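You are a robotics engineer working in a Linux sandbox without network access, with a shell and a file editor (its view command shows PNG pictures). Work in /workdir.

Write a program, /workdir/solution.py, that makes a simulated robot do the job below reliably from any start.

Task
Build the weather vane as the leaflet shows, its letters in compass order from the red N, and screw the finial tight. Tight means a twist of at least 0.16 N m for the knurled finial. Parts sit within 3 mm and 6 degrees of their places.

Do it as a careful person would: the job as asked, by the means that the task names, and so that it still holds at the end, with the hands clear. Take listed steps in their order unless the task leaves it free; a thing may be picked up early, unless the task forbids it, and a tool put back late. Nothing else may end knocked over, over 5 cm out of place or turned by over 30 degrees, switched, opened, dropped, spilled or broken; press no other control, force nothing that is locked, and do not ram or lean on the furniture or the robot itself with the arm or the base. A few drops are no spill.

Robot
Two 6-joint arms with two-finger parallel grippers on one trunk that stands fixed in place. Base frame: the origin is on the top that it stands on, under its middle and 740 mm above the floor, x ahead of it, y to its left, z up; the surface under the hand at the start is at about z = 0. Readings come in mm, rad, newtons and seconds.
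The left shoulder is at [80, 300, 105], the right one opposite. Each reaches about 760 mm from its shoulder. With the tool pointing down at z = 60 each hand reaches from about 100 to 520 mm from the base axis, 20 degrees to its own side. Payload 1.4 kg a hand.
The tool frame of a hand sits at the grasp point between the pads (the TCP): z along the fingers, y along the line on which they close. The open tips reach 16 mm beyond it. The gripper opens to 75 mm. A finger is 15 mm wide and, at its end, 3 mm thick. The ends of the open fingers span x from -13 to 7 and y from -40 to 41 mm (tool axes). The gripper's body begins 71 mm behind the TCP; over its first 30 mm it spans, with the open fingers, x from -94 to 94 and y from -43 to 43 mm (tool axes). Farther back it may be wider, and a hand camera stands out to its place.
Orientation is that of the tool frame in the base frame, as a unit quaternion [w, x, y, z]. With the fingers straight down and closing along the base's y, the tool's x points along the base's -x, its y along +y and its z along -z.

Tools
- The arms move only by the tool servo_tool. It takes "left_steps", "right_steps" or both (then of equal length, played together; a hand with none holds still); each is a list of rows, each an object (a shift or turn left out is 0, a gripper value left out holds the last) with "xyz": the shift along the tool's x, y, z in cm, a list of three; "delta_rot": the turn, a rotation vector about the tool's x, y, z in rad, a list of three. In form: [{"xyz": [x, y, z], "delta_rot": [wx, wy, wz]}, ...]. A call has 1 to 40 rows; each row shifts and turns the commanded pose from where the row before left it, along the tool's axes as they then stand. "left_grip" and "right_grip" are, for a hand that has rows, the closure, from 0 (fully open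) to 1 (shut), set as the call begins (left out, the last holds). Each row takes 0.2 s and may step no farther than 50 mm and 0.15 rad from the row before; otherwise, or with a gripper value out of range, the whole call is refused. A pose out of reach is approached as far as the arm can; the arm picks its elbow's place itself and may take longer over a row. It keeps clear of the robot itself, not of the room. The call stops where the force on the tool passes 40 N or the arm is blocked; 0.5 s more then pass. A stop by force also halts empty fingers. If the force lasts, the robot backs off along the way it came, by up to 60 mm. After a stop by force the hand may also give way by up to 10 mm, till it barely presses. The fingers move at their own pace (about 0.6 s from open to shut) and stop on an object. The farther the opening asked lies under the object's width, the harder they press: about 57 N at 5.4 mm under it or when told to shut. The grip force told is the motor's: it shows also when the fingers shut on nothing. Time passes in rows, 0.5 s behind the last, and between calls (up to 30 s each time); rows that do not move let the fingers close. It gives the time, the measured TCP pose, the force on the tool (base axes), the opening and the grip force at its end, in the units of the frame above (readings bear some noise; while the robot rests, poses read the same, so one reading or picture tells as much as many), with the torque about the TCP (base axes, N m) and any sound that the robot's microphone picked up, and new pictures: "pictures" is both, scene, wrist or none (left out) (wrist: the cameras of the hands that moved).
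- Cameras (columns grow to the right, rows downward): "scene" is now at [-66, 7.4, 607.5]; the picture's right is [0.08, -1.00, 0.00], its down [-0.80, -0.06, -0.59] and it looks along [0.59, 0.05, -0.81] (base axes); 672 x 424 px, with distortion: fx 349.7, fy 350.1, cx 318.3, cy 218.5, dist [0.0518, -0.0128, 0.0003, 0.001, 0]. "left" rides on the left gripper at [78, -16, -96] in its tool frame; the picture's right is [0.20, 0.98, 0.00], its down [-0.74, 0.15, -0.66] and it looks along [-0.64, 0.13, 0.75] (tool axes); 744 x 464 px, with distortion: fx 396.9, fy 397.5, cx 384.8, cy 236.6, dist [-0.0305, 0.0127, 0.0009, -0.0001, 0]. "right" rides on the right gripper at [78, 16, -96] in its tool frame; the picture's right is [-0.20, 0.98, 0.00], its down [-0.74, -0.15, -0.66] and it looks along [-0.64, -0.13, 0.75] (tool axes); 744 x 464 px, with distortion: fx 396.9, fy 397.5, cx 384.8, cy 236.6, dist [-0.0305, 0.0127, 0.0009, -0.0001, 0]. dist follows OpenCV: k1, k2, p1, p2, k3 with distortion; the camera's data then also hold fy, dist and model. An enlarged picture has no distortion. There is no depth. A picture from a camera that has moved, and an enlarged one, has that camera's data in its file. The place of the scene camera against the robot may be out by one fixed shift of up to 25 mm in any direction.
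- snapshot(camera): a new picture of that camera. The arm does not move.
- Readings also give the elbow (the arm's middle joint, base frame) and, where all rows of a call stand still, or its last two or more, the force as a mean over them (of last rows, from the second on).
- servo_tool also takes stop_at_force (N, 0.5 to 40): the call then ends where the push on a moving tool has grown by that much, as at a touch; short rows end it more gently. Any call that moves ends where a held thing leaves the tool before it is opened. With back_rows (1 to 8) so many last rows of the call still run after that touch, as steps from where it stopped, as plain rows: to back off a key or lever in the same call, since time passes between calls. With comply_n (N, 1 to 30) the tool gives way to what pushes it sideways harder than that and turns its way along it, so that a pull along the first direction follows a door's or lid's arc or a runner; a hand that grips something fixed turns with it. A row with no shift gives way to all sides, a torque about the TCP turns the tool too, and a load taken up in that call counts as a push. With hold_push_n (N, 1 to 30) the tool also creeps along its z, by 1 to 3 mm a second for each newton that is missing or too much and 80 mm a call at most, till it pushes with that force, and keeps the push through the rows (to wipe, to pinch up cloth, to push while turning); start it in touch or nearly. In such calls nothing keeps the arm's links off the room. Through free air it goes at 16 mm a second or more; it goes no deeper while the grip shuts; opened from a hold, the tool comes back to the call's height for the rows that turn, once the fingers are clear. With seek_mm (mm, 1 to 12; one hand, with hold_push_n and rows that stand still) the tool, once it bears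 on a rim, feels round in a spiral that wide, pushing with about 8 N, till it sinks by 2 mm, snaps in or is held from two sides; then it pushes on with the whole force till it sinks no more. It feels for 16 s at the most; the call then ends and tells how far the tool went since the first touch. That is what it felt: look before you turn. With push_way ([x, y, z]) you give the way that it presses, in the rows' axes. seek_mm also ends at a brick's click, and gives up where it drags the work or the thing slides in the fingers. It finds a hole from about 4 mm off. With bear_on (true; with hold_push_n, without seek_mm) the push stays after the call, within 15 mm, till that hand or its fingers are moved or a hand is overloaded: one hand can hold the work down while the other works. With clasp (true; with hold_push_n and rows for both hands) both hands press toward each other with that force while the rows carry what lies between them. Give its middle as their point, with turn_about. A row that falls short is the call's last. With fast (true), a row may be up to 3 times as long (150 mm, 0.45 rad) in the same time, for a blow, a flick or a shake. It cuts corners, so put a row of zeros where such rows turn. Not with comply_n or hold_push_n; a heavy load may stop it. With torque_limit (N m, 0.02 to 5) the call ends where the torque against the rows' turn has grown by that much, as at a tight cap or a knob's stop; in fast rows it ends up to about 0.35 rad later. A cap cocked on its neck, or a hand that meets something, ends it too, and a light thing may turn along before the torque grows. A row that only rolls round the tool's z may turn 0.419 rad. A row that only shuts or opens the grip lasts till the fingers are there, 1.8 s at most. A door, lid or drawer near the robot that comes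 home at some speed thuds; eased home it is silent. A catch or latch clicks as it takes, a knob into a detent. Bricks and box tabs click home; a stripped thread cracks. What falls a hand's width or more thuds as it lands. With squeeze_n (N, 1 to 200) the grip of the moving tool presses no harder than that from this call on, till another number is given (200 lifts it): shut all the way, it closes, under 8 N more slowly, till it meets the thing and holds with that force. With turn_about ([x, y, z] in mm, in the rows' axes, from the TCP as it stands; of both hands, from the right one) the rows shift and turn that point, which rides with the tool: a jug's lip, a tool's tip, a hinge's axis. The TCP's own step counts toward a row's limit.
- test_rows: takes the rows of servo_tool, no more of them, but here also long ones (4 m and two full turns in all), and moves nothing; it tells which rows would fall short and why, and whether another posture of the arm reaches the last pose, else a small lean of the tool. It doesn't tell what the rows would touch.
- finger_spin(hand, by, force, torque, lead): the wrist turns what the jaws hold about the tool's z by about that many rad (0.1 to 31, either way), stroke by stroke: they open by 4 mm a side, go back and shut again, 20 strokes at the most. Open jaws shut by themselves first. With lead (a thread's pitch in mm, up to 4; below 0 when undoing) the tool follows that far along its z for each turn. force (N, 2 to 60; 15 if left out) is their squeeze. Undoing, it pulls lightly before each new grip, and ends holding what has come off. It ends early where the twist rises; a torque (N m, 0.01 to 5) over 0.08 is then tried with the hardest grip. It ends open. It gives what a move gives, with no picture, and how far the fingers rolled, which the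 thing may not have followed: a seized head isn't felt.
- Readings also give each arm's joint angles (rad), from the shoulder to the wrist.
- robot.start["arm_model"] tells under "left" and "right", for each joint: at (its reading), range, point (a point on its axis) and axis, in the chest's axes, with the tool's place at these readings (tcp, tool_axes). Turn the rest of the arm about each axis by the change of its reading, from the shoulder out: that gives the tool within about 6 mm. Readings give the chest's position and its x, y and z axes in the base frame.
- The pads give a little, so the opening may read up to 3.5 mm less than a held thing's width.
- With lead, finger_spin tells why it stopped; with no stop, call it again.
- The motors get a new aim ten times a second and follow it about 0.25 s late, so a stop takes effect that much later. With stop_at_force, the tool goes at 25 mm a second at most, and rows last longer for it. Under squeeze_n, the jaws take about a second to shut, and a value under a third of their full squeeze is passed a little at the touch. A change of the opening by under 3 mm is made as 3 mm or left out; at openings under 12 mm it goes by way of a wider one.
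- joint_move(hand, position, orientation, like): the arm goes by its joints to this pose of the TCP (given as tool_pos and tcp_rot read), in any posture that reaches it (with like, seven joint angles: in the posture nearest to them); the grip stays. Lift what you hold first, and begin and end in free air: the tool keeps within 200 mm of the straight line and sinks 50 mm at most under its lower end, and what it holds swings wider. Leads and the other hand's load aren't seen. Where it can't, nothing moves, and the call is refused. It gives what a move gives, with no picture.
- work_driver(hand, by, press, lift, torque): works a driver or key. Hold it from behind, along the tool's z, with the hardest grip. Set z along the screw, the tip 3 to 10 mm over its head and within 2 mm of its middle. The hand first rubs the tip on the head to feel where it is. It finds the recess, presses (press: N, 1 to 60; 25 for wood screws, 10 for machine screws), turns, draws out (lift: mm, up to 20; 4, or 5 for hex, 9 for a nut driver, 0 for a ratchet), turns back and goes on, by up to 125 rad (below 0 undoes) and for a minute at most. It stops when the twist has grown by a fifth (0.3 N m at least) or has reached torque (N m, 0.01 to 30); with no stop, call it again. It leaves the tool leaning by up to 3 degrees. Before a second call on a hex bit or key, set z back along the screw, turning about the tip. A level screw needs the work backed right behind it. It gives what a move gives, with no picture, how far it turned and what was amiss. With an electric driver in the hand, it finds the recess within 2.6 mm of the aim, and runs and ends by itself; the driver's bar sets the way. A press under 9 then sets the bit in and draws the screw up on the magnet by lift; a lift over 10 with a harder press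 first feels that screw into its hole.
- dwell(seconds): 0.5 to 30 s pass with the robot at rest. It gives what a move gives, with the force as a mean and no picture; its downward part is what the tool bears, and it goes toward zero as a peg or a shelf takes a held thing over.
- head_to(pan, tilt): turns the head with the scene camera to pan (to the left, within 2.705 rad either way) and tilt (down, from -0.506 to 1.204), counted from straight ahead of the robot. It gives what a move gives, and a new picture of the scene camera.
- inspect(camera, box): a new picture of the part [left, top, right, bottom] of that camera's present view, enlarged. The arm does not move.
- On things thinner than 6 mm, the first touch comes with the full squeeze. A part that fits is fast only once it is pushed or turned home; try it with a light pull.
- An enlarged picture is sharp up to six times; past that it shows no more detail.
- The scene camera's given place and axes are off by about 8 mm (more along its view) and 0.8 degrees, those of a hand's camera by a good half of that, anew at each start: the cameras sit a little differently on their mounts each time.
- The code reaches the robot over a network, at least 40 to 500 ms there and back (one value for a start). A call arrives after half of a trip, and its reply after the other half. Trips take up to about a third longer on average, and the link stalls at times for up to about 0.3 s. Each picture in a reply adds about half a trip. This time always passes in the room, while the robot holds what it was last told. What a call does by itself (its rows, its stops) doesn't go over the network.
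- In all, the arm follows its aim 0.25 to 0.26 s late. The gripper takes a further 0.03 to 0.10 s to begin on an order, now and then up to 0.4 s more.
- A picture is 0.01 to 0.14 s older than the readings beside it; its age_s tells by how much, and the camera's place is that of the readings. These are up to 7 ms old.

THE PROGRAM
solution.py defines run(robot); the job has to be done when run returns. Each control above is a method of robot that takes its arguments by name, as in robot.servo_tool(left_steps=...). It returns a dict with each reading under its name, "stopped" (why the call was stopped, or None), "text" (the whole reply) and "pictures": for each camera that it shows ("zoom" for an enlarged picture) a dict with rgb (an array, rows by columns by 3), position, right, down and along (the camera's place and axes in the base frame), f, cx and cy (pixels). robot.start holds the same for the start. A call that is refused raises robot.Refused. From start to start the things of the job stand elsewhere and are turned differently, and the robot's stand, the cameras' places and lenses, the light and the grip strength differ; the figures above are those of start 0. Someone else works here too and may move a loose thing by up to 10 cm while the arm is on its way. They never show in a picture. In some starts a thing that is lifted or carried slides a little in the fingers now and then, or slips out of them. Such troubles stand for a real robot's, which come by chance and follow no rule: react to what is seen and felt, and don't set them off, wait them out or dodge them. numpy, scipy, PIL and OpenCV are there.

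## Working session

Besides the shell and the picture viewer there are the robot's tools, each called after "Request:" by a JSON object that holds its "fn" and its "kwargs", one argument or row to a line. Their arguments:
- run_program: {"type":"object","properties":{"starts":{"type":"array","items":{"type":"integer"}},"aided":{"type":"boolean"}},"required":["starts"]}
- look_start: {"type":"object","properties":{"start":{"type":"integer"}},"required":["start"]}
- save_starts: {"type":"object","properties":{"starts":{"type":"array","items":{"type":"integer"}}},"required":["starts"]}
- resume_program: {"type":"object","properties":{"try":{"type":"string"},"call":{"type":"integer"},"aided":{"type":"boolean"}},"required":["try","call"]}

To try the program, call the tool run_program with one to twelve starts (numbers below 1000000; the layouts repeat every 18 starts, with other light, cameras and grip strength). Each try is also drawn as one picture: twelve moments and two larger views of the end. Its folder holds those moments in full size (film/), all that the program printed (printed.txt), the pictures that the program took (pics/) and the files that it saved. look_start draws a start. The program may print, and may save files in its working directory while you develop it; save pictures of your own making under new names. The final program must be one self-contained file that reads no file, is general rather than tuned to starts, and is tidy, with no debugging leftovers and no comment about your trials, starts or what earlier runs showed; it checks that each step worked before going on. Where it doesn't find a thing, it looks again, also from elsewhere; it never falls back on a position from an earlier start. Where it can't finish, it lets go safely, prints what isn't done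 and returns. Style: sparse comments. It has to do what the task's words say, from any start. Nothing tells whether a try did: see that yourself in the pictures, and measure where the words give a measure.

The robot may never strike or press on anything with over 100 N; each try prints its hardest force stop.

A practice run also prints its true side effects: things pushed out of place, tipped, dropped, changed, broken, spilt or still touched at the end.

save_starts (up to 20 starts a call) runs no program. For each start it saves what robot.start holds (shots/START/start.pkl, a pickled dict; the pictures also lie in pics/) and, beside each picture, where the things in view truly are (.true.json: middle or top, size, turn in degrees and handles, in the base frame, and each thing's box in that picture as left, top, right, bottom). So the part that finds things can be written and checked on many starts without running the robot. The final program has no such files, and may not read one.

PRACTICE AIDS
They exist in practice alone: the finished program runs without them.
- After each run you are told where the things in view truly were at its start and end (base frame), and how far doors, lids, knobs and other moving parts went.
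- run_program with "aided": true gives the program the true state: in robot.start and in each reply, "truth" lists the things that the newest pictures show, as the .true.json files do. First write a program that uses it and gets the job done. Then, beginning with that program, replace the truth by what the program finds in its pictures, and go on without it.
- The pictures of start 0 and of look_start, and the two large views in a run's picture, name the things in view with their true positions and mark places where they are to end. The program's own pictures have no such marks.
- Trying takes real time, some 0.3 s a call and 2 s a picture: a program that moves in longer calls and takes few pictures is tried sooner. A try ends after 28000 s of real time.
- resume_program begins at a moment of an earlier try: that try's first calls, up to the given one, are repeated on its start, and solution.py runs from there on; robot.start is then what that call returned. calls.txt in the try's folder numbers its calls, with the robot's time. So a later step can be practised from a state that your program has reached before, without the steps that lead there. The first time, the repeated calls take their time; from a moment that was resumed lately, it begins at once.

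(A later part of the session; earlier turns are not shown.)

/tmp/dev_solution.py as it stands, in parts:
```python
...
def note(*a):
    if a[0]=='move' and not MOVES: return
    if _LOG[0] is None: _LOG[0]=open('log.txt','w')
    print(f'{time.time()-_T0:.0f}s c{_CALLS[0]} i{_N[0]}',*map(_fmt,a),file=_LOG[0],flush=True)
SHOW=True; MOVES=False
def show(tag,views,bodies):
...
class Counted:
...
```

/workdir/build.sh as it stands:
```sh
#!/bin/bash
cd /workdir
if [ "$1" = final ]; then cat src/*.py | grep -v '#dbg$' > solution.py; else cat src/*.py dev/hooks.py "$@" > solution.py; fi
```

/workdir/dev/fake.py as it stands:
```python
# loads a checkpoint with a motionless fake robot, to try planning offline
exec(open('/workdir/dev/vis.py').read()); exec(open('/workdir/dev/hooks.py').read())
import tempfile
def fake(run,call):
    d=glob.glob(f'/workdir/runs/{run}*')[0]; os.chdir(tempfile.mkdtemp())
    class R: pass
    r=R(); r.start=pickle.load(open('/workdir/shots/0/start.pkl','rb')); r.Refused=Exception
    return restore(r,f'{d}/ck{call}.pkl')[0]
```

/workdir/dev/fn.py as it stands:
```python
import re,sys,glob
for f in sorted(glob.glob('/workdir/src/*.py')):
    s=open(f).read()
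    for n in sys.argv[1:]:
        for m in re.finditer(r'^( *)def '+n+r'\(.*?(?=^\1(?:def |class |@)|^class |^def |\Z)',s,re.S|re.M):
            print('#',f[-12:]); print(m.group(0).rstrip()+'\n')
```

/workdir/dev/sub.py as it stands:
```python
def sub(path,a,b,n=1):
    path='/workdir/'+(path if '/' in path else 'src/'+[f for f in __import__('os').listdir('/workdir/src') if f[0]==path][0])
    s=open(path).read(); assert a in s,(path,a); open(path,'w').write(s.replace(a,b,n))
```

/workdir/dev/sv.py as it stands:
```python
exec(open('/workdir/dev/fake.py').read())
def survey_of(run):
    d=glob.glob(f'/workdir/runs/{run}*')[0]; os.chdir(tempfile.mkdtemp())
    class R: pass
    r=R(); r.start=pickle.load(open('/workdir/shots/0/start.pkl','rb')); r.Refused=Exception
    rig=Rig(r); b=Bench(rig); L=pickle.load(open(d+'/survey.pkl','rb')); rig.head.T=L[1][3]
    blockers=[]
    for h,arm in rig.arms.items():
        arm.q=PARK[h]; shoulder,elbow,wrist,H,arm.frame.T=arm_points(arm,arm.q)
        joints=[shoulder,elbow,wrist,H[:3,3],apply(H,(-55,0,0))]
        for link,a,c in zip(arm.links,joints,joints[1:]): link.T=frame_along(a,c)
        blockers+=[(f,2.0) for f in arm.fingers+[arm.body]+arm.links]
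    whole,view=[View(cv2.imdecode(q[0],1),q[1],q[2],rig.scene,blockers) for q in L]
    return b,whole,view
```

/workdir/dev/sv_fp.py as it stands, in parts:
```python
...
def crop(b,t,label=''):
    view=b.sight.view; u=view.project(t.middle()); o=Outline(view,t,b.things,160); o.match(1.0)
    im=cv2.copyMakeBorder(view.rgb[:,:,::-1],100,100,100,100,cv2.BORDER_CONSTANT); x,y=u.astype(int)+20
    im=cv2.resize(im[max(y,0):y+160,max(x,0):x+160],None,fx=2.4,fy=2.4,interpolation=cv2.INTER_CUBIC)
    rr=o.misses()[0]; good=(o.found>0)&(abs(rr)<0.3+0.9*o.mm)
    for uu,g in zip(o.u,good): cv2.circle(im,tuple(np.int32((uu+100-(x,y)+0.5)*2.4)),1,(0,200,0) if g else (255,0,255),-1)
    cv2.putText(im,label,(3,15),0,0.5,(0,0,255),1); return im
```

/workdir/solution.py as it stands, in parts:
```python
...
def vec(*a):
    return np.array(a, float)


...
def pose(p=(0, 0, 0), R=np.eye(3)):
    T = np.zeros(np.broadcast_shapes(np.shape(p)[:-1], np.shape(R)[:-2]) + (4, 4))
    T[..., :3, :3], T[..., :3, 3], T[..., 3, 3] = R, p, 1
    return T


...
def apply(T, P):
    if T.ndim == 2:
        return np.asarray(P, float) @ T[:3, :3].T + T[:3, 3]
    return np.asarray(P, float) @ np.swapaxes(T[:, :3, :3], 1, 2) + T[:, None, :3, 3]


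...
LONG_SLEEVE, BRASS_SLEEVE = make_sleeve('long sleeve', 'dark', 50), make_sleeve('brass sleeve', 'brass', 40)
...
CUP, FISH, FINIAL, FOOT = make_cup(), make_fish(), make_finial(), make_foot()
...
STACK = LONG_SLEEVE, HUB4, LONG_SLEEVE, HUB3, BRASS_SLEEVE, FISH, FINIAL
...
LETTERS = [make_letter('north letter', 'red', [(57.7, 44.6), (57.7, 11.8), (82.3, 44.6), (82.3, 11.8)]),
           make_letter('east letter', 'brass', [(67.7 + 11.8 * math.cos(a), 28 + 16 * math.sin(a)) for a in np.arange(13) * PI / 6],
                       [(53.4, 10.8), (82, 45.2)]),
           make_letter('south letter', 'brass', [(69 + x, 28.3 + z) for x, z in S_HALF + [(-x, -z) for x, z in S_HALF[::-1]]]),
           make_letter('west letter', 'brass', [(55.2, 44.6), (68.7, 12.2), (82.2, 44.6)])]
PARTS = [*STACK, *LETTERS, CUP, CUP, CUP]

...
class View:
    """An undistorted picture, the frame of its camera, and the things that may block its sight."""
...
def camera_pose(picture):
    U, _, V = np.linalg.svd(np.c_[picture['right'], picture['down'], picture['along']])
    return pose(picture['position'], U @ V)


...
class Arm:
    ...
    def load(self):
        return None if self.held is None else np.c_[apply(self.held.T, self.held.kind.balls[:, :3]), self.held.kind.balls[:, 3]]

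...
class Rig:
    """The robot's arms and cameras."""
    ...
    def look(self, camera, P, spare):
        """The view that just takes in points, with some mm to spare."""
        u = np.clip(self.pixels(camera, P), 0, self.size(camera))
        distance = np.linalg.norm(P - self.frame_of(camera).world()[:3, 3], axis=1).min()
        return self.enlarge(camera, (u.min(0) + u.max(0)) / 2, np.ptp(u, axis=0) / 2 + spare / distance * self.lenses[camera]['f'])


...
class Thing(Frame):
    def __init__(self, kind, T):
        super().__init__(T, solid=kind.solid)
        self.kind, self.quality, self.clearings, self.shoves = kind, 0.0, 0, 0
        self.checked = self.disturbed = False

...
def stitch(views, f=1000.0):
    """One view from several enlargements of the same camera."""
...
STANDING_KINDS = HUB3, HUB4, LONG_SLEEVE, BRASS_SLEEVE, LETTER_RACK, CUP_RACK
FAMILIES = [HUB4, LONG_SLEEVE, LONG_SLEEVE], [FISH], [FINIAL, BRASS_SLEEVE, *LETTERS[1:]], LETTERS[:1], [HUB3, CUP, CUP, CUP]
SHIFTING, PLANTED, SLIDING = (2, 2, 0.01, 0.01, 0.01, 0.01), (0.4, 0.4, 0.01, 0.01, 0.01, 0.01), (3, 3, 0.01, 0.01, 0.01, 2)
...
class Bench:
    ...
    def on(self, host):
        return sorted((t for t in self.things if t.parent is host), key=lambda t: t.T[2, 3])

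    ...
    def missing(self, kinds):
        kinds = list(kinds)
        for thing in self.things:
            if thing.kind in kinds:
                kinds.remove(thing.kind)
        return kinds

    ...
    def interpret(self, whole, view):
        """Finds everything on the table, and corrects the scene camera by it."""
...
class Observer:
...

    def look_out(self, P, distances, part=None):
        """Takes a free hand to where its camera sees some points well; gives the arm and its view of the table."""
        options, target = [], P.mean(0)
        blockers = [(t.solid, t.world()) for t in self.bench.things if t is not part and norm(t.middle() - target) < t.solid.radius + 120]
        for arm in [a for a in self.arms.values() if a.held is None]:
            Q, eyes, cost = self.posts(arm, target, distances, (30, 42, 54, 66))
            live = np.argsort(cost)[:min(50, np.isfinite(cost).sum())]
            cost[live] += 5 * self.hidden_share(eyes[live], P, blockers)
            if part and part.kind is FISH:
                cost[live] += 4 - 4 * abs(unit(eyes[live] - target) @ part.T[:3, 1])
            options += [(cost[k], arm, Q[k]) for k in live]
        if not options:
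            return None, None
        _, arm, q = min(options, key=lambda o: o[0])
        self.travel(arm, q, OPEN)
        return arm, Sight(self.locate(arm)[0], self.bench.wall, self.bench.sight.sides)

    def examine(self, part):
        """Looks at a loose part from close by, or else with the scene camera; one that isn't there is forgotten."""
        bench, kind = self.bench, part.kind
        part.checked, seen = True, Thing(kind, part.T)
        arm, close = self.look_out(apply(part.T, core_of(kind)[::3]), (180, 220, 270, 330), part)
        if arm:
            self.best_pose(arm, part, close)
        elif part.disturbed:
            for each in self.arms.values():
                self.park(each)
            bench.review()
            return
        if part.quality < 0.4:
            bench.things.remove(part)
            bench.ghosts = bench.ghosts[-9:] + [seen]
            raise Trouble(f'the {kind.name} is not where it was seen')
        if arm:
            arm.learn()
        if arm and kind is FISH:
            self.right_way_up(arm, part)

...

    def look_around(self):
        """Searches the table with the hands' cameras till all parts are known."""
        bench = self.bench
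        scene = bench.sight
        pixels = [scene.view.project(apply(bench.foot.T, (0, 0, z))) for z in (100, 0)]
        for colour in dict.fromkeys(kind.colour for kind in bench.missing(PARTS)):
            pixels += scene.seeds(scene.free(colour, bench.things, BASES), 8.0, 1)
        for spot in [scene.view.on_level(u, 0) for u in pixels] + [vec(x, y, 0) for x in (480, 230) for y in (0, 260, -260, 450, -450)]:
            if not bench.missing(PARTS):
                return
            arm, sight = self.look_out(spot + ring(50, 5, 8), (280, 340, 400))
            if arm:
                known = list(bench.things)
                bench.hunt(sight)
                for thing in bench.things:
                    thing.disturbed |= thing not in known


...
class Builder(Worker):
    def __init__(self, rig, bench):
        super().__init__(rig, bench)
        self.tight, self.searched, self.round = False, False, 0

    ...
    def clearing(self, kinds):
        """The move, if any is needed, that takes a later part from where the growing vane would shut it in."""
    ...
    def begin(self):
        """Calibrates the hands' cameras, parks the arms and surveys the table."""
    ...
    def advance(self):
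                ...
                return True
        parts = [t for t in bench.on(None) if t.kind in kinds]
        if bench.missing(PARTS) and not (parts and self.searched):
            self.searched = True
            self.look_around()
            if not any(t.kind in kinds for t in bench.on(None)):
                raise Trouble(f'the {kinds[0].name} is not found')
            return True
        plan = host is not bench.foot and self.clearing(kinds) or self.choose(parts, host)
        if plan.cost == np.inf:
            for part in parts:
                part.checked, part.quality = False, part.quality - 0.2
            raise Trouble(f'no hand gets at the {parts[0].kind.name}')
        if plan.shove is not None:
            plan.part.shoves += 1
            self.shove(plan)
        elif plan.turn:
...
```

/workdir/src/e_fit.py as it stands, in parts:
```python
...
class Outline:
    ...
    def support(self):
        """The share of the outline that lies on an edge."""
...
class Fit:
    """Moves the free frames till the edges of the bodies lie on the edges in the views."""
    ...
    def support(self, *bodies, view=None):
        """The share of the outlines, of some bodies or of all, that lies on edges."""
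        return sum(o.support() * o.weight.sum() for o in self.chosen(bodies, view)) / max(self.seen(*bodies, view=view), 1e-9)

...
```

```bash
cd /workdir && for d in runs/054_*; do echo $d $(stat -c %y $d/solution.py | cut -c12-19) $(stat -c %y $d/pics/000_scene.png | cut -c12-19) $(stat -c %y $d/film.png | cut -c12-19); done; sed -n 254,267p src/e_fit.py; python3 - <<'E'
exec(open('/workdir/dev/sub.py').read())
sub('j', "def look_out(self, P, distances, part=None):", "def look_out(self, P, distances, part=None, face_on=False):")
sub('j', "            if part and part.kind is FISH:\n", "            if face_on:\n")
sub('j', "(180, 220, 270, 330), part)", "(180, 220, 270, 330), part, kind is FISH)")
sub('j', "    def look_around(self):", '''    def likeness(self, letter, distances):
        """How well the shape of each brass letter fits a hand's view of a letter's face."""
        face = apply(letter.T, GLYPH)
        arm, _ = self.look_out(face, distances, letter, True)
        view = self.rig.look(arm.hand if arm else 'scene', face, 16)
        others, trials = [t for t in self.bench.things if t is not letter], [Thing(kind, letter.T) for kind in BRASS_LETTERS]
        scores = [Fit([view], [t], 10, (3, 2, 1.2, 0.8), 300, others=others, loose={t: (4, 4, 3, 2, 2, 2)}).support() for t in trials]
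        note('likeness', letter.kind.name, letter.T[:3, 3], arm and arm.hand, scores)  #dbg
        for t in trials: show('letter', [view], [t])  #dbg
        return scores

    def read_letters(self):
        """Tells the loose brass letters apart from close by: the scene camera may see them edge on."""
        letters = [t for t in self.bench.on(None) if t.kind in BRASS_LETTERS]
        orders = np.array(list(itertools.permutations(range(3), len(letters))))
        totals = np.zeros(len(orders))
        for distances in (200, 240, 290), (330, 400), (170, 260):
            for letter, choices in zip(letters, orders.T):
                totals += vec(*self.likeness(letter, distances))[choices]
            if np.ptp(np.sort(totals)[-2:]) > 0.1 * len(letters):
                for letter, k in zip(letters, orders[totals.argmax()]):
                    letter.kind, letter.solid = BRASS_LETTERS[k], BRASS_LETTERS[k].solid
                return

    def look_around(self):''')
sub('c', "PARTS = [*STACK,", "BRASS_LETTERS, GLYPH = LETTERS[1:], np.array([(x, 0.0, z) for x in (52, 69, 86) for z in (10, 28, 46)])\nPARTS = [*STACK,")
sub('h', "[FINIAL, BRASS_SLEEVE, *LETTERS[1:]]", "[FINIAL, BRASS_SLEEVE, *BRASS_LETTERS]")
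sub('l', "self.tight, self.searched, self.round = False, False, 0", "self.tight, self.searched, self.round, self.readings = False, False, 0, 3")
sub('l', "        plan = host is not bench.foot and self.clearing(kinds)", '''        if self.readings:
            self.readings -= 1
            self.read_letters()
            self.readings = 0
            return True
        plan = host is not bench.foot and self.clearing(kinds)''')
E
cat > /tmp/t.py <<'E'
def run(robot):
    rig=Rig(Counted(robot)); w=Builder(rig,Bench(rig)); w.begin()
    P=lambda: print([(t.kind.name,t.T[:2,3].round().tolist(),round(float(t.quality),2)) for t in w.bench.things if t.kind in LETTERS])
    P(); w.read_letters(); P()
    print(''.join(l for l in open('log.txt') if 'likeness' in l))
E
./build.sh /tmp/t.py && python3 -c "import solution"
```

```text
runs/054_start1006 12:57:31 00:00:00 00:00:00
runs/054_start1007 12:57:32 00:00:00 00:00:00
runs/054_start1008 12:57:17 00:00:00 00:00:00
runs/054_start1009 12:57:18 00:00:00 00:00:00
runs/054_start1010 12:57:17 00:00:00 00:00:00
runs/054_start1011 12:57:17 00:00:00 00:00:00
    def support(self, *bodies, view=None):
        """The share of the outlines, of some bodies or of all, that lies on edges."""
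        return sum(o.support() * o.weight.sum() for o in self.chosen(bodies, view)) / max(self.seen(*bodies, view=view), 1e-9)

    def contrast(self, *bodies, view=None):
        return sum(o.contrasts(2, 0).item() for o in self.chosen(bodies, view)) / max(self.seen(*bodies, view=view), 1e-9)

    def crosswise(self, *bodies):
        """Length (mm) of outline that runs across the main direction of the rest."""
        return np.linalg.eigvalsh(sum(o.normal.T @ (o.normal * o.weight[:, None]) for o in self.chosen(bodies, None)))[0]

    def seen(self, *bodies, view=None):
        """Length (mm) of outline in sight."""
        return sum(o.weight.sum() for o in self.chosen(bodies, view))
```

Request:
{"fn": "resume_program", "kwargs": {
  "try": "054_start1009",
  "call": 0
}}

```text
refused: call: 1 to 1290 in that try
```

Request:
{"fn": "resume_program", "kwargs": {
  "try": "054_start1009",
  "call": 1
}}

```text
start 1009: the program crashed; ended at 2 s after 0 calls; force stops 0; side effects: none; picture: runs/055_start1009/film.png
truly, at the start (base frame, mm): weather vane foot middle [380.0, 16.0, 126.0], turned -83.0 degrees; long sleeve middle [546.0, -42.0, 25.0], turned -59.0 degrees; four-way hub middle [183.0, 66.0, 11.0], turned 79.0 degrees; north letter middle [383.0, 338.0, 44.0], turned 58.0 degrees; east letter middle [274.0, 406.0, 44.0], turned 58.0 degrees; south letter middle [437.0, 304.0, 44.0], turned 58.0 degrees; west letter middle [328.0, 372.0, 44.0], turned 58.0 degrees; long sleeve middle [610.0, 50.0, 25.0], turned -78.0 degrees; three-way hub middle [330.0, -156.0, 11.0], turned 75.0 degrees; wind cup middle [526.0, -270.0, 23.0], turned 36.0 degrees; wind cup middle [252.0, -292.0, 9.0], turned 91.0 degrees; wind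 cup middle [371.0, 152.0, 9.0], turned 149.0 degrees; brass sleeve middle [243.0, 32.0, 20.0], turned -160.0 degrees; copper fish pointer middle [501.0, 5.0, 16.0], turned 89.0 degrees; knurled finial middle [260.0, 171.0, 14.0], turned -2.0 degrees; wind cup rack middle [418.0, -266.0, 22.0], turned -91.0 degrees
truly, at the end (base frame, mm): weather vane foot middle [380.0, 16.0, 126.0], turned -83.0 degrees; long sleeve middle [546.0, -42.0, 25.0], turned -59.0 degrees; four-way hub middle [183.0, 66.0, 11.0], turned 79.0 degrees; north letter middle [383.0, 338.0, 44.0], turned 58.0 degrees; east letter middle [274.0, 406.0, 44.0], turned 58.0 degrees; south letter middle [437.0, 304.0, 44.0], turned 58.0 degrees; west letter middle [328.0, 372.0, 44.0], turned 58.0 degrees; long sleeve middle [610.0, 50.0, 25.0], turned -78.0 degrees; three-way hub middle [330.0, -156.0, 11.0], turned 75.0 degrees; wind cup middle [526.0, -270.0, 23.0], turned 36.0 degrees; wind cup middle [252.0, -292.0, 9.0], turned 91.0 degrees; wind cup middle [371.0, 152.0, 9.0], turned 149.0 degrees; brass sleeve middle [243.0, 32.0, 20.0], turned -160.0 degrees; copper fish pointer middle [501.0, 5.0, 16.0], turned 89.0 degrees; knurled finial middle [260.0, 171.0, 14.0], turned -2.0 degrees; wind cup rack middle [418.0, -266.0, 22.0], turned -91.0 degrees
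Traceback (most recent call last):
  File "solution.py", line 3255, in run
    rig=Rig(Counted(robot)); w=Builder(rig,Bench(rig)); w.begin()
  File "solution.py", line 1174, in __init__
    self.arms = {hand: Arm(self, hand) for hand in SIDE}
                       ~~~^^^^^^^^^^^^
  File "solution.py", line 973, in __init__
    self.mount = Frame(inv(fk(self, self.read)) @ camera_pose(rig.robot.start['pictures'][hand]), self.frame)
                                                              ~~~~~~~~~~~~~~~~~~~~~~~~~~~^^^^^^
KeyError: 'left'
```

```bash
cd /workdir && cat > /tmp/t.py <<'E'
def run(robot):
    robot=Counted(robot); robot.start=dict(robot.start)
    robot.start['pictures']={c:robot.snapshot(camera=c)['pictures'][c] for c in ('scene','left','right')}
    rig=Rig(robot); w=Builder(rig,Bench(rig)); w.begin()
    P=lambda: print([(t.kind.name,t.T[:2,3].round().tolist(),round(float(t.quality),2)) for t in w.bench.things if t.kind in LETTERS])
    P(); w.read_letters(); P()
    print(''.join(l for l in open('log.txt') if 'likeness' in l))
E
./build.sh /tmp/t.py && python3 -c "import solution"
```

```text
(no output)
```

Request:
{"fn": "resume_program", "kwargs": {
  "try": "054_start1009",
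  "call": 1
}}

```text
start 1009: the program ran to its end; ended at 123 s after 65 calls; force stops 0; side effects: none; picture: runs/056_start1009/film.png
truly, at the start (base frame, mm): weather vane foot middle [380.0, 16.0, 126.0], turned -83.0 degrees; long sleeve middle [546.0, -42.0, 25.0], turned -59.0 degrees; four-way hub middle [183.0, 66.0, 11.0], turned 79.0 degrees; north letter middle [383.0, 338.0, 44.0], turned 58.0 degrees; east letter middle [274.0, 406.0, 44.0], turned 58.0 degrees; south letter middle [437.0, 304.0, 44.0], turned 58.0 degrees; west letter middle [328.0, 372.0, 44.0], turned 58.0 degrees; long sleeve middle [610.0, 50.0, 25.0], turned -78.0 degrees; three-way hub middle [330.0, -156.0, 11.0], turned 75.0 degrees; wind cup middle [526.0, -270.0, 23.0], turned 36.0 degrees; wind cup middle [252.0, -292.0, 9.0], turned 91.0 degrees; wind cup middle [371.0, 152.0, 9.0], turned 149.0 degrees; brass sleeve middle [243.0, 32.0, 20.0], turned -160.0 degrees; copper fish pointer middle [501.0, 5.0, 16.0], turned 89.0 degrees; knurled finial middle [260.0, 171.0, 14.0], turned -2.0 degrees; wind cup rack middle [418.0, -266.0, 22.0], turned -91.0 degrees
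truly, at the end (base frame, mm): weather vane foot middle [380.0, 16.0, 126.0], turned -83.0 degrees; long sleeve middle [546.0, -42.0, 25.0], turned -59.0 degrees; four-way hub middle [183.0, 66.0, 11.0], turned 79.0 degrees; north letter middle [383.0, 338.0, 44.0], turned 58.0 degrees; east letter middle [274.0, 406.0, 44.0], turned 58.0 degrees; south letter middle [437.0, 304.0, 44.0], turned 58.0 degrees; west letter middle [328.0, 372.0, 44.0], turned 58.0 degrees; long sleeve middle [610.0, 50.0, 25.0], turned -78.0 degrees; three-way hub middle [330.0, -156.0, 11.0], turned 75.0 degrees; wind cup middle [526.0, -270.0, 23.0], turned 36.0 degrees; wind cup middle [252.0, -292.0, 9.0], turned 91.0 degrees; wind cup middle [371.0, 152.0, 9.0], turned 149.0 degrees; brass sleeve middle [243.0, 32.0, 20.0], turned -160.0 degrees; copper fish pointer middle [501.0, 5.0, 16.0], turned 89.0 degrees; knurled finial middle [260.0, 171.0, 14.0], turned -2.0 degrees; letter rack middle [345.0, 338.0, 16.0], turned 58.0 degrees
[('north letter', [363.0, 306.0], 0.73), ('west letter', [309.0, 340.0], 0.69), ('south letter', [417.0, 272.0], 0.66), ('east letter', [254.0, 374.0], 0.66)]
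[('north letter', [363.0, 306.0], 0.73), ('west letter', [309.0, 340.0], 0.69), ('south letter', [417.0, 272.0], 0.66), ('east letter', [254.0, 374.0], 0.66)]
70s c57 i7 likeness east letter [253.6 373.9 31.7] left (0.72 0.51 0.53)
73s c61 i11 likeness west letter [308.7 340.3 32.2] left (0.36 0.36 0.86)
77s c65 i15 likeness south letter [416.9 271.6 33.3] left (0.43 0.78 0.53)
```

```bash
cd /workdir && cp bak/final17.py solution.py && python3 - <<'E'
import cv2,glob,numpy as np
fs=sorted(glob.glob('runs/056*/i*_letter.jpg'))
ims=[cv2.resize(cv2.imread(f),(400,320)) for f in fs]
if ims: cv2.imwrite('/tmp/l.png',np.vstack([np.hstack(ims[i:i+3]) for i in range(0,len(ims),3)]))
E
```

```text
(no output)
```

View /tmp/l.png

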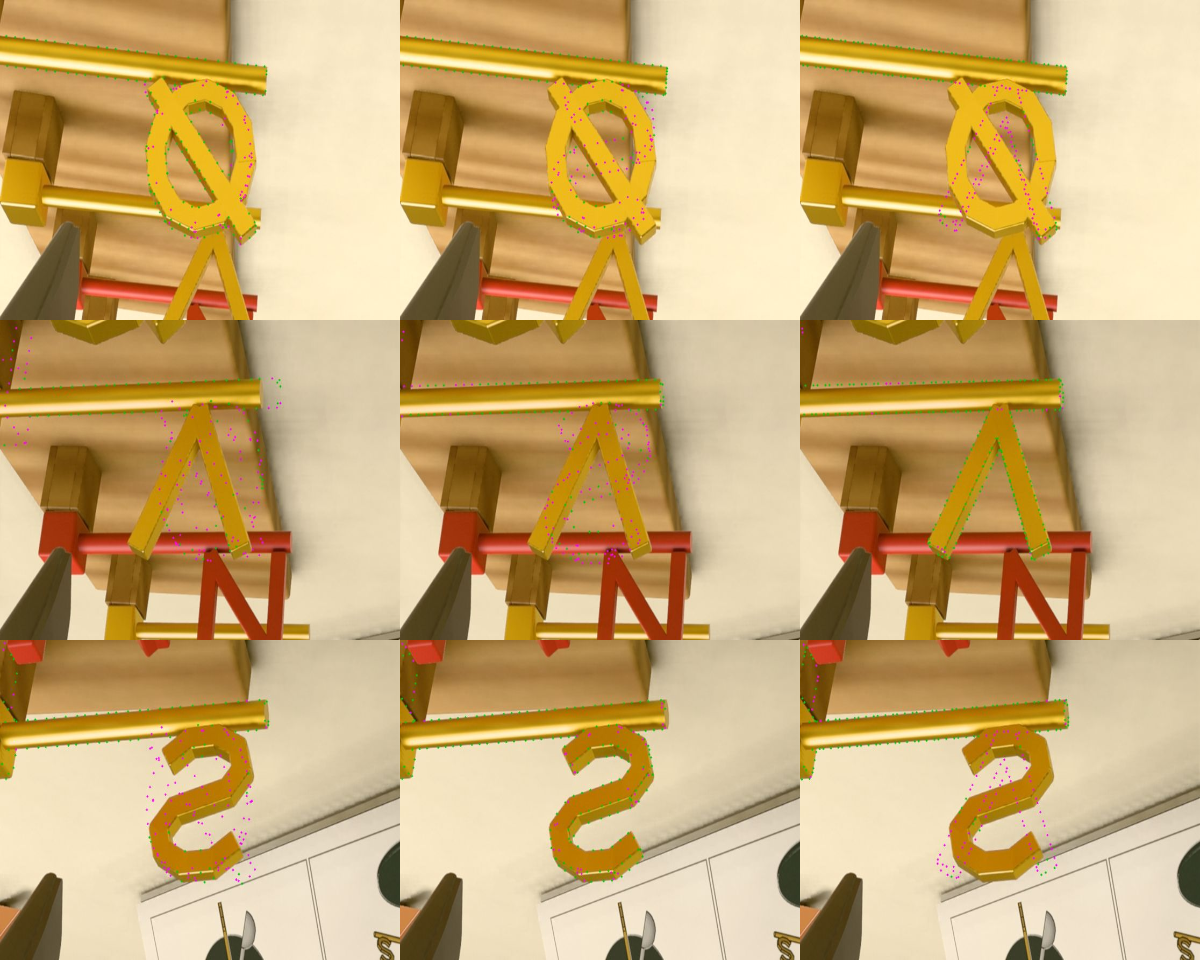

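```bash
cd /workdir && python3 - <<'E'
exec(open('/workdir/dev/sub.py').read())
s=open('src/j_look.py').read()
a=s.index('    def read_letters(self):'); b=s.index('    def look_around(self):')
s=s[:a]+'''    def read_letters(self, letters):
        """Tells loose brass letters apart from close by: the scene camera may see them edge on."""
        known = [BRASS_LETTERS.index(t.kind) for t in letters]
        spare = [BRASS_LETTERS.index(kind) for kind in self.bench.missing(BRASS_LETTERS)]
        orders = np.array(list(itertools.permutations(known + spare, len(letters))))
        totals = 0.03 * (orders == known).sum(1)
        for letter in letters:
            letter.doubts -= 1
        for distances in [(200, 240, 290), (330, 400), (170, 260)] * (len(orders) > 1):
            for letter, choices in zip(letters, orders.T):
                totals += vec(*self.likeness(letter, distances))[choices]
            if np.ptp(np.sort(totals)[-2:]) > 0.12 * len(letters):
                break
        for letter, k in zip(letters, orders[totals.argmax()]):
            letter.kind, letter.solid, letter.doubts = BRASS_LETTERS[k], BRASS_LETTERS[k].solid, 0

'''+s[b:]
open('src/j_look.py','w').write(s)
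sub('l', "self.tight, self.searched, self.round, self.readings = False, False, 0, 3", "self.tight, self.searched, self.round = False, False, 0")
sub('l', '''        if self.readings:
            self.readings -= 1
            self.read_letters()
            self.readings = 0
            return True
''', '''        letters = [t for t in bench.on(None) if t.kind in BRASS_LETTERS]
        if any(t.doubts > 0 for t in letters):
            self.read_letters(letters)
            return True
''')
sub('g', "self.kind, self.quality, self.clearings, self.shoves = kind, 0.0, 0, 0", "self.kind, self.quality, self.clearings, self.shoves, self.doubts = kind, 0.0, 0, 0, 3")
E
./build.sh final && cp solution.py /tmp/cand.py && diff bak/final17.py solution.py; python3 -m pyflakes solution.py 2>/dev/null | head
for f in runs/04[0-9]*/log.txt runs/05[0-2]*/log.txt; do e=$(grep " END" $f | tail -1 | cut -c1-40); n=$(ls -d ${f%%_*}_* | wc -l); [ -n "$e" ] && [ $n -lt 6 ] && echo $f n=$n $e; done; for f in runs/0[23][0-9]*/log.txt; do e=$(grep " END" $f | tail -1 | cut -c1-40); n=$(ls -d ${f%%_*}_* | wc -l); [ -n "$e" ] && [ $n -lt 6 ] && echo $f n=$n $e; done | tail -25; grep -h " END" runs/052*/log.txt
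sed -n 17,34p runs/054_start1009/calls.txt | tr '\n' ';'; python3 dev/fn.py stitch; grep -n "def enlarge" -A22 src/f_rig.py; cat runs/054_start1009/pics/023_zoom.json
```

```text
434a435
> BRASS_LETTERS, GLYPH = LETTERS[1:], np.array([(x, 0.0, z) for x in (52, 69, 86) for z in (10, 28, 46)])
1227c1228
<         self.kind, self.quality, self.clearings, self.shoves = kind, 0.0, 0, 0
---
>         self.kind, self.quality, self.clearings, self.shoves, self.doubts = kind, 0.0, 0, 0, 3
1573c1574
< FAMILIES = [HUB4, LONG_SLEEVE, LONG_SLEEVE], [FISH], [FINIAL, BRASS_SLEEVE, *LETTERS[1:]], LETTERS[:1], [HUB3, CUP, CUP, CUP]
---
> FAMILIES = [HUB4, LONG_SLEEVE, LONG_SLEEVE], [FISH], [FINIAL, BRASS_SLEEVE, *BRASS_LETTERS], LETTERS[:1], [HUB3, CUP, CUP, CUP]
2254c2255
<     def look_out(self, P, distances, part=None):
---
>     def look_out(self, P, distances, part=None, face_on=False):
2262c2263
<             if part and part.kind is FISH:
---
>             if face_on:
2275c2276
<         arm, close = self.look_out(apply(part.T, core_of(kind)[::3]), (180, 220, 270, 330), part)
---
>         arm, close = self.look_out(apply(part.T, core_of(kind)[::3]), (180, 220, 270, 330), part, kind is FISH)
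2331a2333,2357
>     def likeness(self, letter, distances):
>         """How well the shape of each brass letter fits a hand's view of a letter's face."""
>         face = apply(letter.T, GLYPH)
>         arm, _ = self.look_out(face, distances, letter, True)
>         view = self.rig.look(arm.hand if arm else 'scene', face, 16)
>         others, trials = [t for t in self.bench.things if t is not letter], [Thing(kind, letter.T) for kind in BRASS_LETTERS]
>         scores = [Fit([view], [t], 10, (3, 2, 1.2, 0.8), 300, others=others, loose={t: (4, 4, 3, 2, 2, 2)}).support() for t in trials]
>         return scores
> 
>     def read_letters(self, letters):
>         """Tells loose brass letters apart from close by: the scene camera may see them edge on."""
>         known = [BRASS_LETTERS.index(t.kind) for t in letters]
>         spare = [BRASS_LETTERS.index(kind) for kind in self.bench.missing(BRASS_LETTERS)]
>         orders = np.array(list(itertools.permutations(known + spare, len(letters))))
>         totals = 0.03 * (orders == known).sum(1)
>         for letter in letters:
>             letter.doubts -= 1
>         for distances in [(200, 240, 290), (330, 400), (170, 260)] * (len(orders) > 1):
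>             for letter, choices in zip(letters, orders.T):
>                 totals += vec(*self.likeness(letter, distances))[choices]
>             if np.ptp(np.sort(totals)[-2:]) > 0.12 * len(letters):
>                 break
>         for letter, k in zip(letters, orders[totals.argmax()]):
>             letter.kind, letter.solid, letter.doubts = BRASS_LETTERS[k], BRASS_LETTERS[k].solid, 0
> 
2986a3013,3016
>             return True
>         letters = [t for t in bench.on(None) if t.kind in BRASS_LETTERS]
>         if any(t.doubts > 0 for t in letters):
>             self.read_letters(letters)
runs/046_start103/log.txt n=1 138s c149 i25 END (long) 301.2
runs/047_start82/log.txt n=1 126s c232 i23 END (long four) 405.1
runs/049_start89/log.txt n=1 6s c62 i2 END () 135.7
runs/050_start121/log.txt n=1 146s c730 i40 END (east nort sout long f
runs/051_start121/log.txt n=1 88s c674 i26 END (east nort sout long fo
runs/020_start4/log.txt n=1 247s c1141 i28 END (nort west east sout
runs/021_start4/log.txt n=1 289s c1298 i22 END (nort west east sout
runs/022_start4/log.txt n=1 21s c1325 i7 END (nort west east sout lo
runs/023_start4/log.txt n=1 96s c1375 i8 END (nort west east sout lo
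runs/024_start4/log.txt n=1 145s c1395 i8 END (nort west east sout l
runs/025_start4/log.txt n=1 1133s c1633 i87 END (nort west east sout
runs/026_start0/log.txt n=2 612s c576 i157 END the east letter is no
runs/026_start2/log.txt n=2 462s c484 i133 END the left arm finds no
runs/028_start0/log.txt n=4 1475s c907 i263 END no hand gets at the
runs/028_start17/log.txt n=4 2021s c1194 i401 END None 1776.9
runs/028_start5/log.txt n=4 1965s c1126 i394 END None 1663
runs/028_start7/log.txt n=4 1255s c803 i292 END no hand gets at the
runs/030_start42/log.txt n=1 218s c376 i75 END (east sout long four)
runs/031_start45/log.txt n=1 77s c150 i28 END (long four) 285.9
2549s c1640 i532 END None 2549
2300s c1378 i523 END None 1989.2
2590s c1474 i476 END None 2722.5
2800s c1625 i763 END None 2520.6
2338s c1396 i527 END None 2218.7
2915s c1616 i571 END None 3117.7
17 28.7 s head_to;18 29.0 s inspect;19 29.2 s inspect;20 29.5 s inspect;21 29.8 s inspect;22 30.0 s inspect;23 30.3 s inspect;24 30.5 s inspect;25 30.8 s inspect;26 31.1 s inspect;27 31.3 s inspect;28 31.6 s inspect;29 31.8 s inspect;30 32.1 s inspect;31 63.3 s servo_tool;32 64.2 s joint_move;33 64.3 s inspect;34 69.9 s servo_tool;# rc/g_find.py
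def stitch(views, f=1000.0):
    """One view from several enlargements of the same camera."""
    low = np.min([-v.centre / v.f for v in views], 0) * f
    size = (np.max([(v.size - 1 - v.centre) / v.f for v in views], 0) * f - low).astype(int)
    rgb = np.zeros((size[1], size[0], 3), np.uint8)
    for v in views:
        k = f / v.f
        cv2.warpAffine(v.rgb, np.c_[k * np.eye(2), -k * v.centre - low], tuple(size), rgb, cv2.INTER_LINEAR, cv2.BORDER_TRANSPARENT)
    return View(rgb, f, -low, views[0].frame, views[0].blockers)

277:    def enlarge(self, camera, middle, half):
278-        """The view of a box about a pixel, at least half pixels wide and high to either side."""
279-        size = self.size(camera)
280-        half = size * np.clip((half / size).max(), 1 / 12, 0.5)
281-        middle = np.clip(middle, half, size - half)
282-        picture = self.call('inspect', camera=camera, box=[int(round(x)) for x in (*(middle - half), *(middle + half))])['pictures']['zoom']
283-        blockers = []
284-        for hand, arm in self.arms.items():
285-            blockers += [(f, 1.0) for f in arm.fingers] if hand == camera else [(f, 2.0) for f in arm.fingers + [arm.body] + arm.links]
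286-        return View(picture['rgb'], picture['f'], (picture['cx'], picture['cy']), self.frame_of(camera), blockers)
287-
288-    def look(self, camera, P, spare):
289-        """The view that just takes in points, with some mm to spare."""
290-        u = np.clip(self.pixels(camera, P), 0, self.size(camera))
291-        distance = np.linalg.norm(P - self.frame_of(camera).world()[:3, 3], axis=1).min()
292-        return self.enlarge(camera, (u.min(0) + u.max(0)) / 2, np.ptp(u, axis=0) / 2 + spare / distance * self.lenses[camera]['f'])
{"position": [-62.6, 0.2, 611.1], "right": [0.0018, -1.0, 0.0], "down": [-0.784, -0.0014, -0.6208], "along": [0.6208, 0.0011, -0.784], "f": 1114.2, "cx": 1158.5, "cy": 279.5, "age_s": 0.039}
```

```bash
cd /workdir && cat > /tmp/u.py <<'E'
import sys; sys.path.insert(0,'/workdir')
from solution import *
# relabelling with the scores of the close views
S={'e':[.72,.51,.53],'w':[.36,.36,.86],'s':[.43,.78,.53]}
class B:
    things=[]
    missing=Bench.missing
class O(Observer):
    def __init__(s): s.bench=B(); s.n=0
    def likeness(s,l,d): s.n+=1; return S[l.real]
for real,kinds,fitted in (('ews',(3,1,2),()),('ews',(1,3,2),()),('ew',(3,1),(2,)),('e',(3,),()),('e',(1,),(2,3))):
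    o=O(); L=[Thing(LETTERS[k],pose()) for k in kinds]
    for t,r in zip(L,real): t.real=r
    o.bench.things=L+[Thing(LETTERS[k],pose()) for k in fitted]
    o.read_letters(L); print(real,kinds,[t.kind.name for t in L],[t.doubts for t in L],o.n)
E
cat > /tmp/s.py <<'E'
exec(open('/workdir/dev/sv.py').read()); SHOW=False
import json
b,w0,v0=survey_of('052_start99')
d='/workdir/runs/054_start1009/pics/'
fs=[f'{d}{n:03d}_zoom' for n in range(22,35) if os.path.exists(f'{d}{n:03d}_zoom.png')]
J=[json.load(open(f+'.json')) for f in fs]
b.rig.head.T=camera_pose({k:np.array(v) for k,v in J[0].items()}); b.rig.scene.T=np.eye(4)
V=[View(cv2.imread(f+'.png')[:,:,::-1].copy(),j['f'],(j['cx'],j['cy']),b.rig.scene,v0.blockers) for f,j in zip(fs,J) if j['position'][2]>560 and j['position'][0]<0]
print(len(V),[round(v.f) for v in V])
b.interpret(V[0],stitch(V[1:]))
print([(t.kind.name,t.T[:2,3].round().tolist(),round(float(t.quality),2)) for t in b.things if t.kind in LETTERS])
E
(timeout 70 python3 /tmp/s.py 2>&1 | tail -5) & python3 /tmp/u.py; wait; cmp solution.py /tmp/cand.py && md5sum solution.py && grep -c "dbg\|note(\|show(" solution.py; cp solution.py bak/final18.py; cp -r src bak/src18
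```

```text
ews (3, 1, 2) ['east letter', 'west letter', 'south letter'] [0, 0, 0] 3
ews (1, 3, 2) ['east letter', 'west letter', 'south letter'] [0, 0, 0] 3
ew (3, 1) ['east letter', 'west letter'] [0, 0] 2
e (3,) ['east letter'] [0] 1
e (1,) ['east letter'] [0] 0
13 [295, 1114, 1108, 1108, 1105, 1099, 1109, 1105, 1099, 1107, 1117, 1109, 1109]
[('north letter', [363.0, 306.0], 0.7), ('west letter', [254.0, 374.0], 0.68), ('south letter', [417.0, 271.0], 0.58), ('east letter', [309.0, 340.0], 0.45)]
e87ab73f227b5c81e5747b7c67fe4505  solution.py
0
```

Request:
{"fn": "run_program", "kwargs": {
  "starts": [1027,1012,1013]
}}

```text
start 1027: the program ran to its end; ended at 2335 s after 1480 calls; force stops 0; side effects: none; picture: runs/057_start1027/film.png
truly, at the start (base frame, mm): weather vane foot middle [380.0, 16.0, 126.0], turned -83.0 degrees; long sleeve middle [546.0, -42.0, 25.0], turned -59.0 degrees; four-way hub middle [183.0, 66.0, 11.0], turned 79.0 degrees; north letter middle [383.0, 338.0, 44.0], turned 58.0 degrees; east letter middle [274.0, 406.0, 44.0], turned 58.0 degrees; south letter middle [437.0, 304.0, 44.0], turned 58.0 degrees; west letter middle [328.0, 372.0, 44.0], turned 58.0 degrees; long sleeve middle [610.0, 50.0, 25.0], turned -78.0 degrees; three-way hub middle [330.0, -156.0, 11.0], turned 75.0 degrees; wind cup middle [526.0, -270.0, 23.0], turned 36.0 degrees; wind cup middle [252.0, -292.0, 9.0], turned 91.0 degrees; wind cup middle [371.0, 152.0, 9.0], turned 149.0 degrees; brass sleeve middle [243.0, 32.0, 20.0], turned -160.0 degrees; copper fish pointer middle [501.0, 5.0, 16.0], turned 89.0 degrees; knurled finial middle [260.0, 171.0, 14.0], turned -2.0 degrees; wind cup rack middle [418.0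, -266.0, 22.0], turned -91.0 degrees
truly, at the end (base frame, mm): weather vane foot middle [380.0, 16.0, 126.0], turned -83.0 degrees; long sleeve middle [380.0, 16.0, 55.0], turned -97.0 degrees; four-way hub middle [380.0, 16.0, 91.0], turned -138.0 degrees; north letter middle [335.0, -24.0, 114.0], turned -138.0 degrees; east letter middle [340.0, 61.0, 114.0], turned 132.0 degrees; south letter middle [425.0, 56.0, 114.0], turned 42.0 degrees; west letter middle [421.0, -29.0, 114.0], turned -48.0 degrees; long sleeve middle [381.0, 16.0, 127.0], turned -51.0 degrees; three-way hub middle [381.0, 20.0, 163.0], turned 78.0 degrees; wind cup middle [324.0, 4.0, 178.0], turned -162.0 degrees; wind cup middle [398.0, 71.0, 178.0], turned 78.0 degrees; wind cup middle [419.0, -26.0, 178.0], turned -42.0 degrees; brass sleeve middle [381.0, 16.0, 194.0], turned -157.0 degrees; copper fish pointer middle [387.0, 14.0, 227.0], turned 164.0 degrees; knurled finial middle [380.0, 16.0, 263.0], turned -167.0 degrees
The weather vane is built and its finial is tight.

start 1012: the program ran to its end; ended at 2251 s after 1373 calls; force stops 0; side effects: none; picture: runs/057_start1012/film.png
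truly, at the start (base frame, mm): weather vane foot middle [516.0, -132.0, 126.0], turned 170.0 degrees; long sleeve middle [315.0, -174.0, 25.0], turned -97.0 degrees; four-way hub middle [379.0, -200.0, 11.0], turned 179.0 degrees; north letter middle [358.0, 162.0, 44.0], turned 109.0 degrees; east letter middle [237.0, 120.0, 44.0], turned 109.0 degrees; south letter middle [418.0, 183.0, 44.0], turned 109.0 degrees; west letter middle [297.0, 141.0, 44.0], turned 109.0 degrees; long sleeve middle [415.0, -17.0, 25.0], turned 124.0 degrees; three-way hub middle [327.0, -46.0, 11.0], turned 56.0 degrees; wind cup middle [263.0, -431.0, 9.0], turned 73.0 degrees; wind cup middle [207.0, -56.0, 9.0], turned -157.0 degrees; wind cup middle [572.0, -320.0, 9.0], turned -119.0 degrees; brass sleeve middle [253.0, -213.0, 20.0], turned 79.0 degrees; copper fish pointer middle [453.0, -452.0, 16.0], turned 0.0 degrees; knurled finial middle [172.0, -302.0, 14.0], turned 7.0 degrees; wind cup rack middle [413.0, -373.0, 22.0], turned -89.0 degrees
truly, at the end (base frame, mm): weather vane foot middle [513.0, -133.0, 126.0], turned 166.0 degrees; long sleeve middle [513.0, -134.0, 55.0], turned -64.0 degrees; four-way hub middle [514.0, -133.0, 91.0], turned -48.0 degrees; north letter middle [554.0, -178.0, 114.0], turned -48.0 degrees; east letter middle [469.0, -174.0, 114.0], turned -138.0 degrees; south letter middle [473.0, -89.0, 114.0], turned 132.0 degrees; west letter middle [559.0, -93.0, 114.0], turned 42.0 degrees; long sleeve middle [513.0, -133.0, 127.0], turned 140.0 degrees; three-way hub middle [513.0, -129.0, 163.0], turned 79.0 degrees; wind cup middle [528.0, -78.0, 178.0], turned 79.0 degrees; wind cup middle [552.0, -174.0, 178.0], turned -41.0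 degrees; wind cup middle [457.0, -146.0, 178.0], turned -161.0 degrees; brass sleeve middle [513.0, -133.0, 194.0], turned 121.0 degrees; copper fish pointer middle [506.0, -134.0, 227.0], turned 11.0 degrees; knurled finial middle [513.0, -133.0, 263.0], turned -110.0 degrees
The weather vane is built and its finial is tight.

start 1013: the program ran to its end; ended at 2785 s after 1511 calls; force stops 0; side effects: none; picture: runs/057_start1013/film.png
truly, at the start (base frame, mm): weather vane foot middle [340.0, 31.0, 126.0], turned -109.0 degrees; long sleeve middle [105.0, 70.0, 25.0], turned -23.0 degrees; four-way hub middle [97.0, 137.0, 11.0], turned -20.0 degrees; north letter middle [394.0, 283.0, 44.0], turned 90.0 degrees; east letter middle [266.0, 283.0, 44.0], turned 90.0 degrees; south letter middle [458.0, 282.0, 44.0], turned 90.0 degrees; west letter middle [330.0, 283.0, 44.0], turned 90.0 degrees; long sleeve middle [403.0, 184.0, 25.0], turned 4.0 degrees; three-way hub middle [167.0, -188.0, 11.0], turned -1.0 degrees; wind cup middle [462.0, -126.0, 9.0], turned 74.0 degrees; wind cup middle [342.0, -375.0, 9.0], turned 22.0 degrees; wind cup middle [424.0, -305.0, 11.0], turned -168.0 degrees; brass sleeve middle [357.0, 149.0, 20.0], turned 56.0 degrees; copper fish pointer middle [519.0, -127.0, 16.0], turned 73.0 degrees; knurled finial middle [206.0, -30.0, 14.0], turned -48.0 degrees; letter rack middle [362.0, 263.0, 16.0], turned 90.0 degrees
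truly, at the end (base frame, mm): weather vane foot middle [340.0, 31.0, 126.0], turned -109.0 degrees; long sleeve middle [341.0, 31.0, 55.0], turned -151.0 degrees; four-way hub middle [340.0, 32.0, 91.0], turned 115.0 degrees; north letter middle [366.0, -23.0, 114.0], turned -65.0 degrees; east letter middle [286.0, 6.0, 114.0], turned -155.0 degrees; south letter middle [315.0, 87.0, 114.0], turned 115.0 degrees; west letter middle [395.0, 58.0, 114.0], turned 25.0 degrees; long sleeve middle [340.0, 31.0, 127.0], turned 36.0 degrees; three-way hub middle [337.0, 35.0, 163.0], turned 126.0 degrees; wind cup middle [312.0, -18.0, 178.0], turned -114.0 degrees; wind cup middle [310.0, 81.0, 178.0], turned 126.0 degrees; brass sleeve middle [340.0, 32.0, 194.0], turned -145.0 degrees; copper fish pointer middle [336.0, 37.0, 227.0], turned -57.0 degrees; knurled finial middle [340.0, 31.0, 263.0], turned -100.0 degrees
The weather vane is built and its finial is tight.
```

```bash
cd /workdir && md5sum solution.py && python3 - <<'E'
from PIL import Image, ImageDraw
import glob
fs=sorted(glob.glob('runs/053_*/film.png'))
m=Image.new('RGB',(640*3,400*2))
for k,f in enumerate(fs):
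    c=Image.open(f).convert('RGB').crop((0,600,640,1000))
    ImageDraw.Draw(c).text((4,4),f,fill=(255,255,255)); m.paste(c,((k%3)*640,(k//3)*400))
m.save('/tmp/e53.png')
E
```

```text
e87ab73f227b5c81e5747b7c67fe4505  solution.py
```

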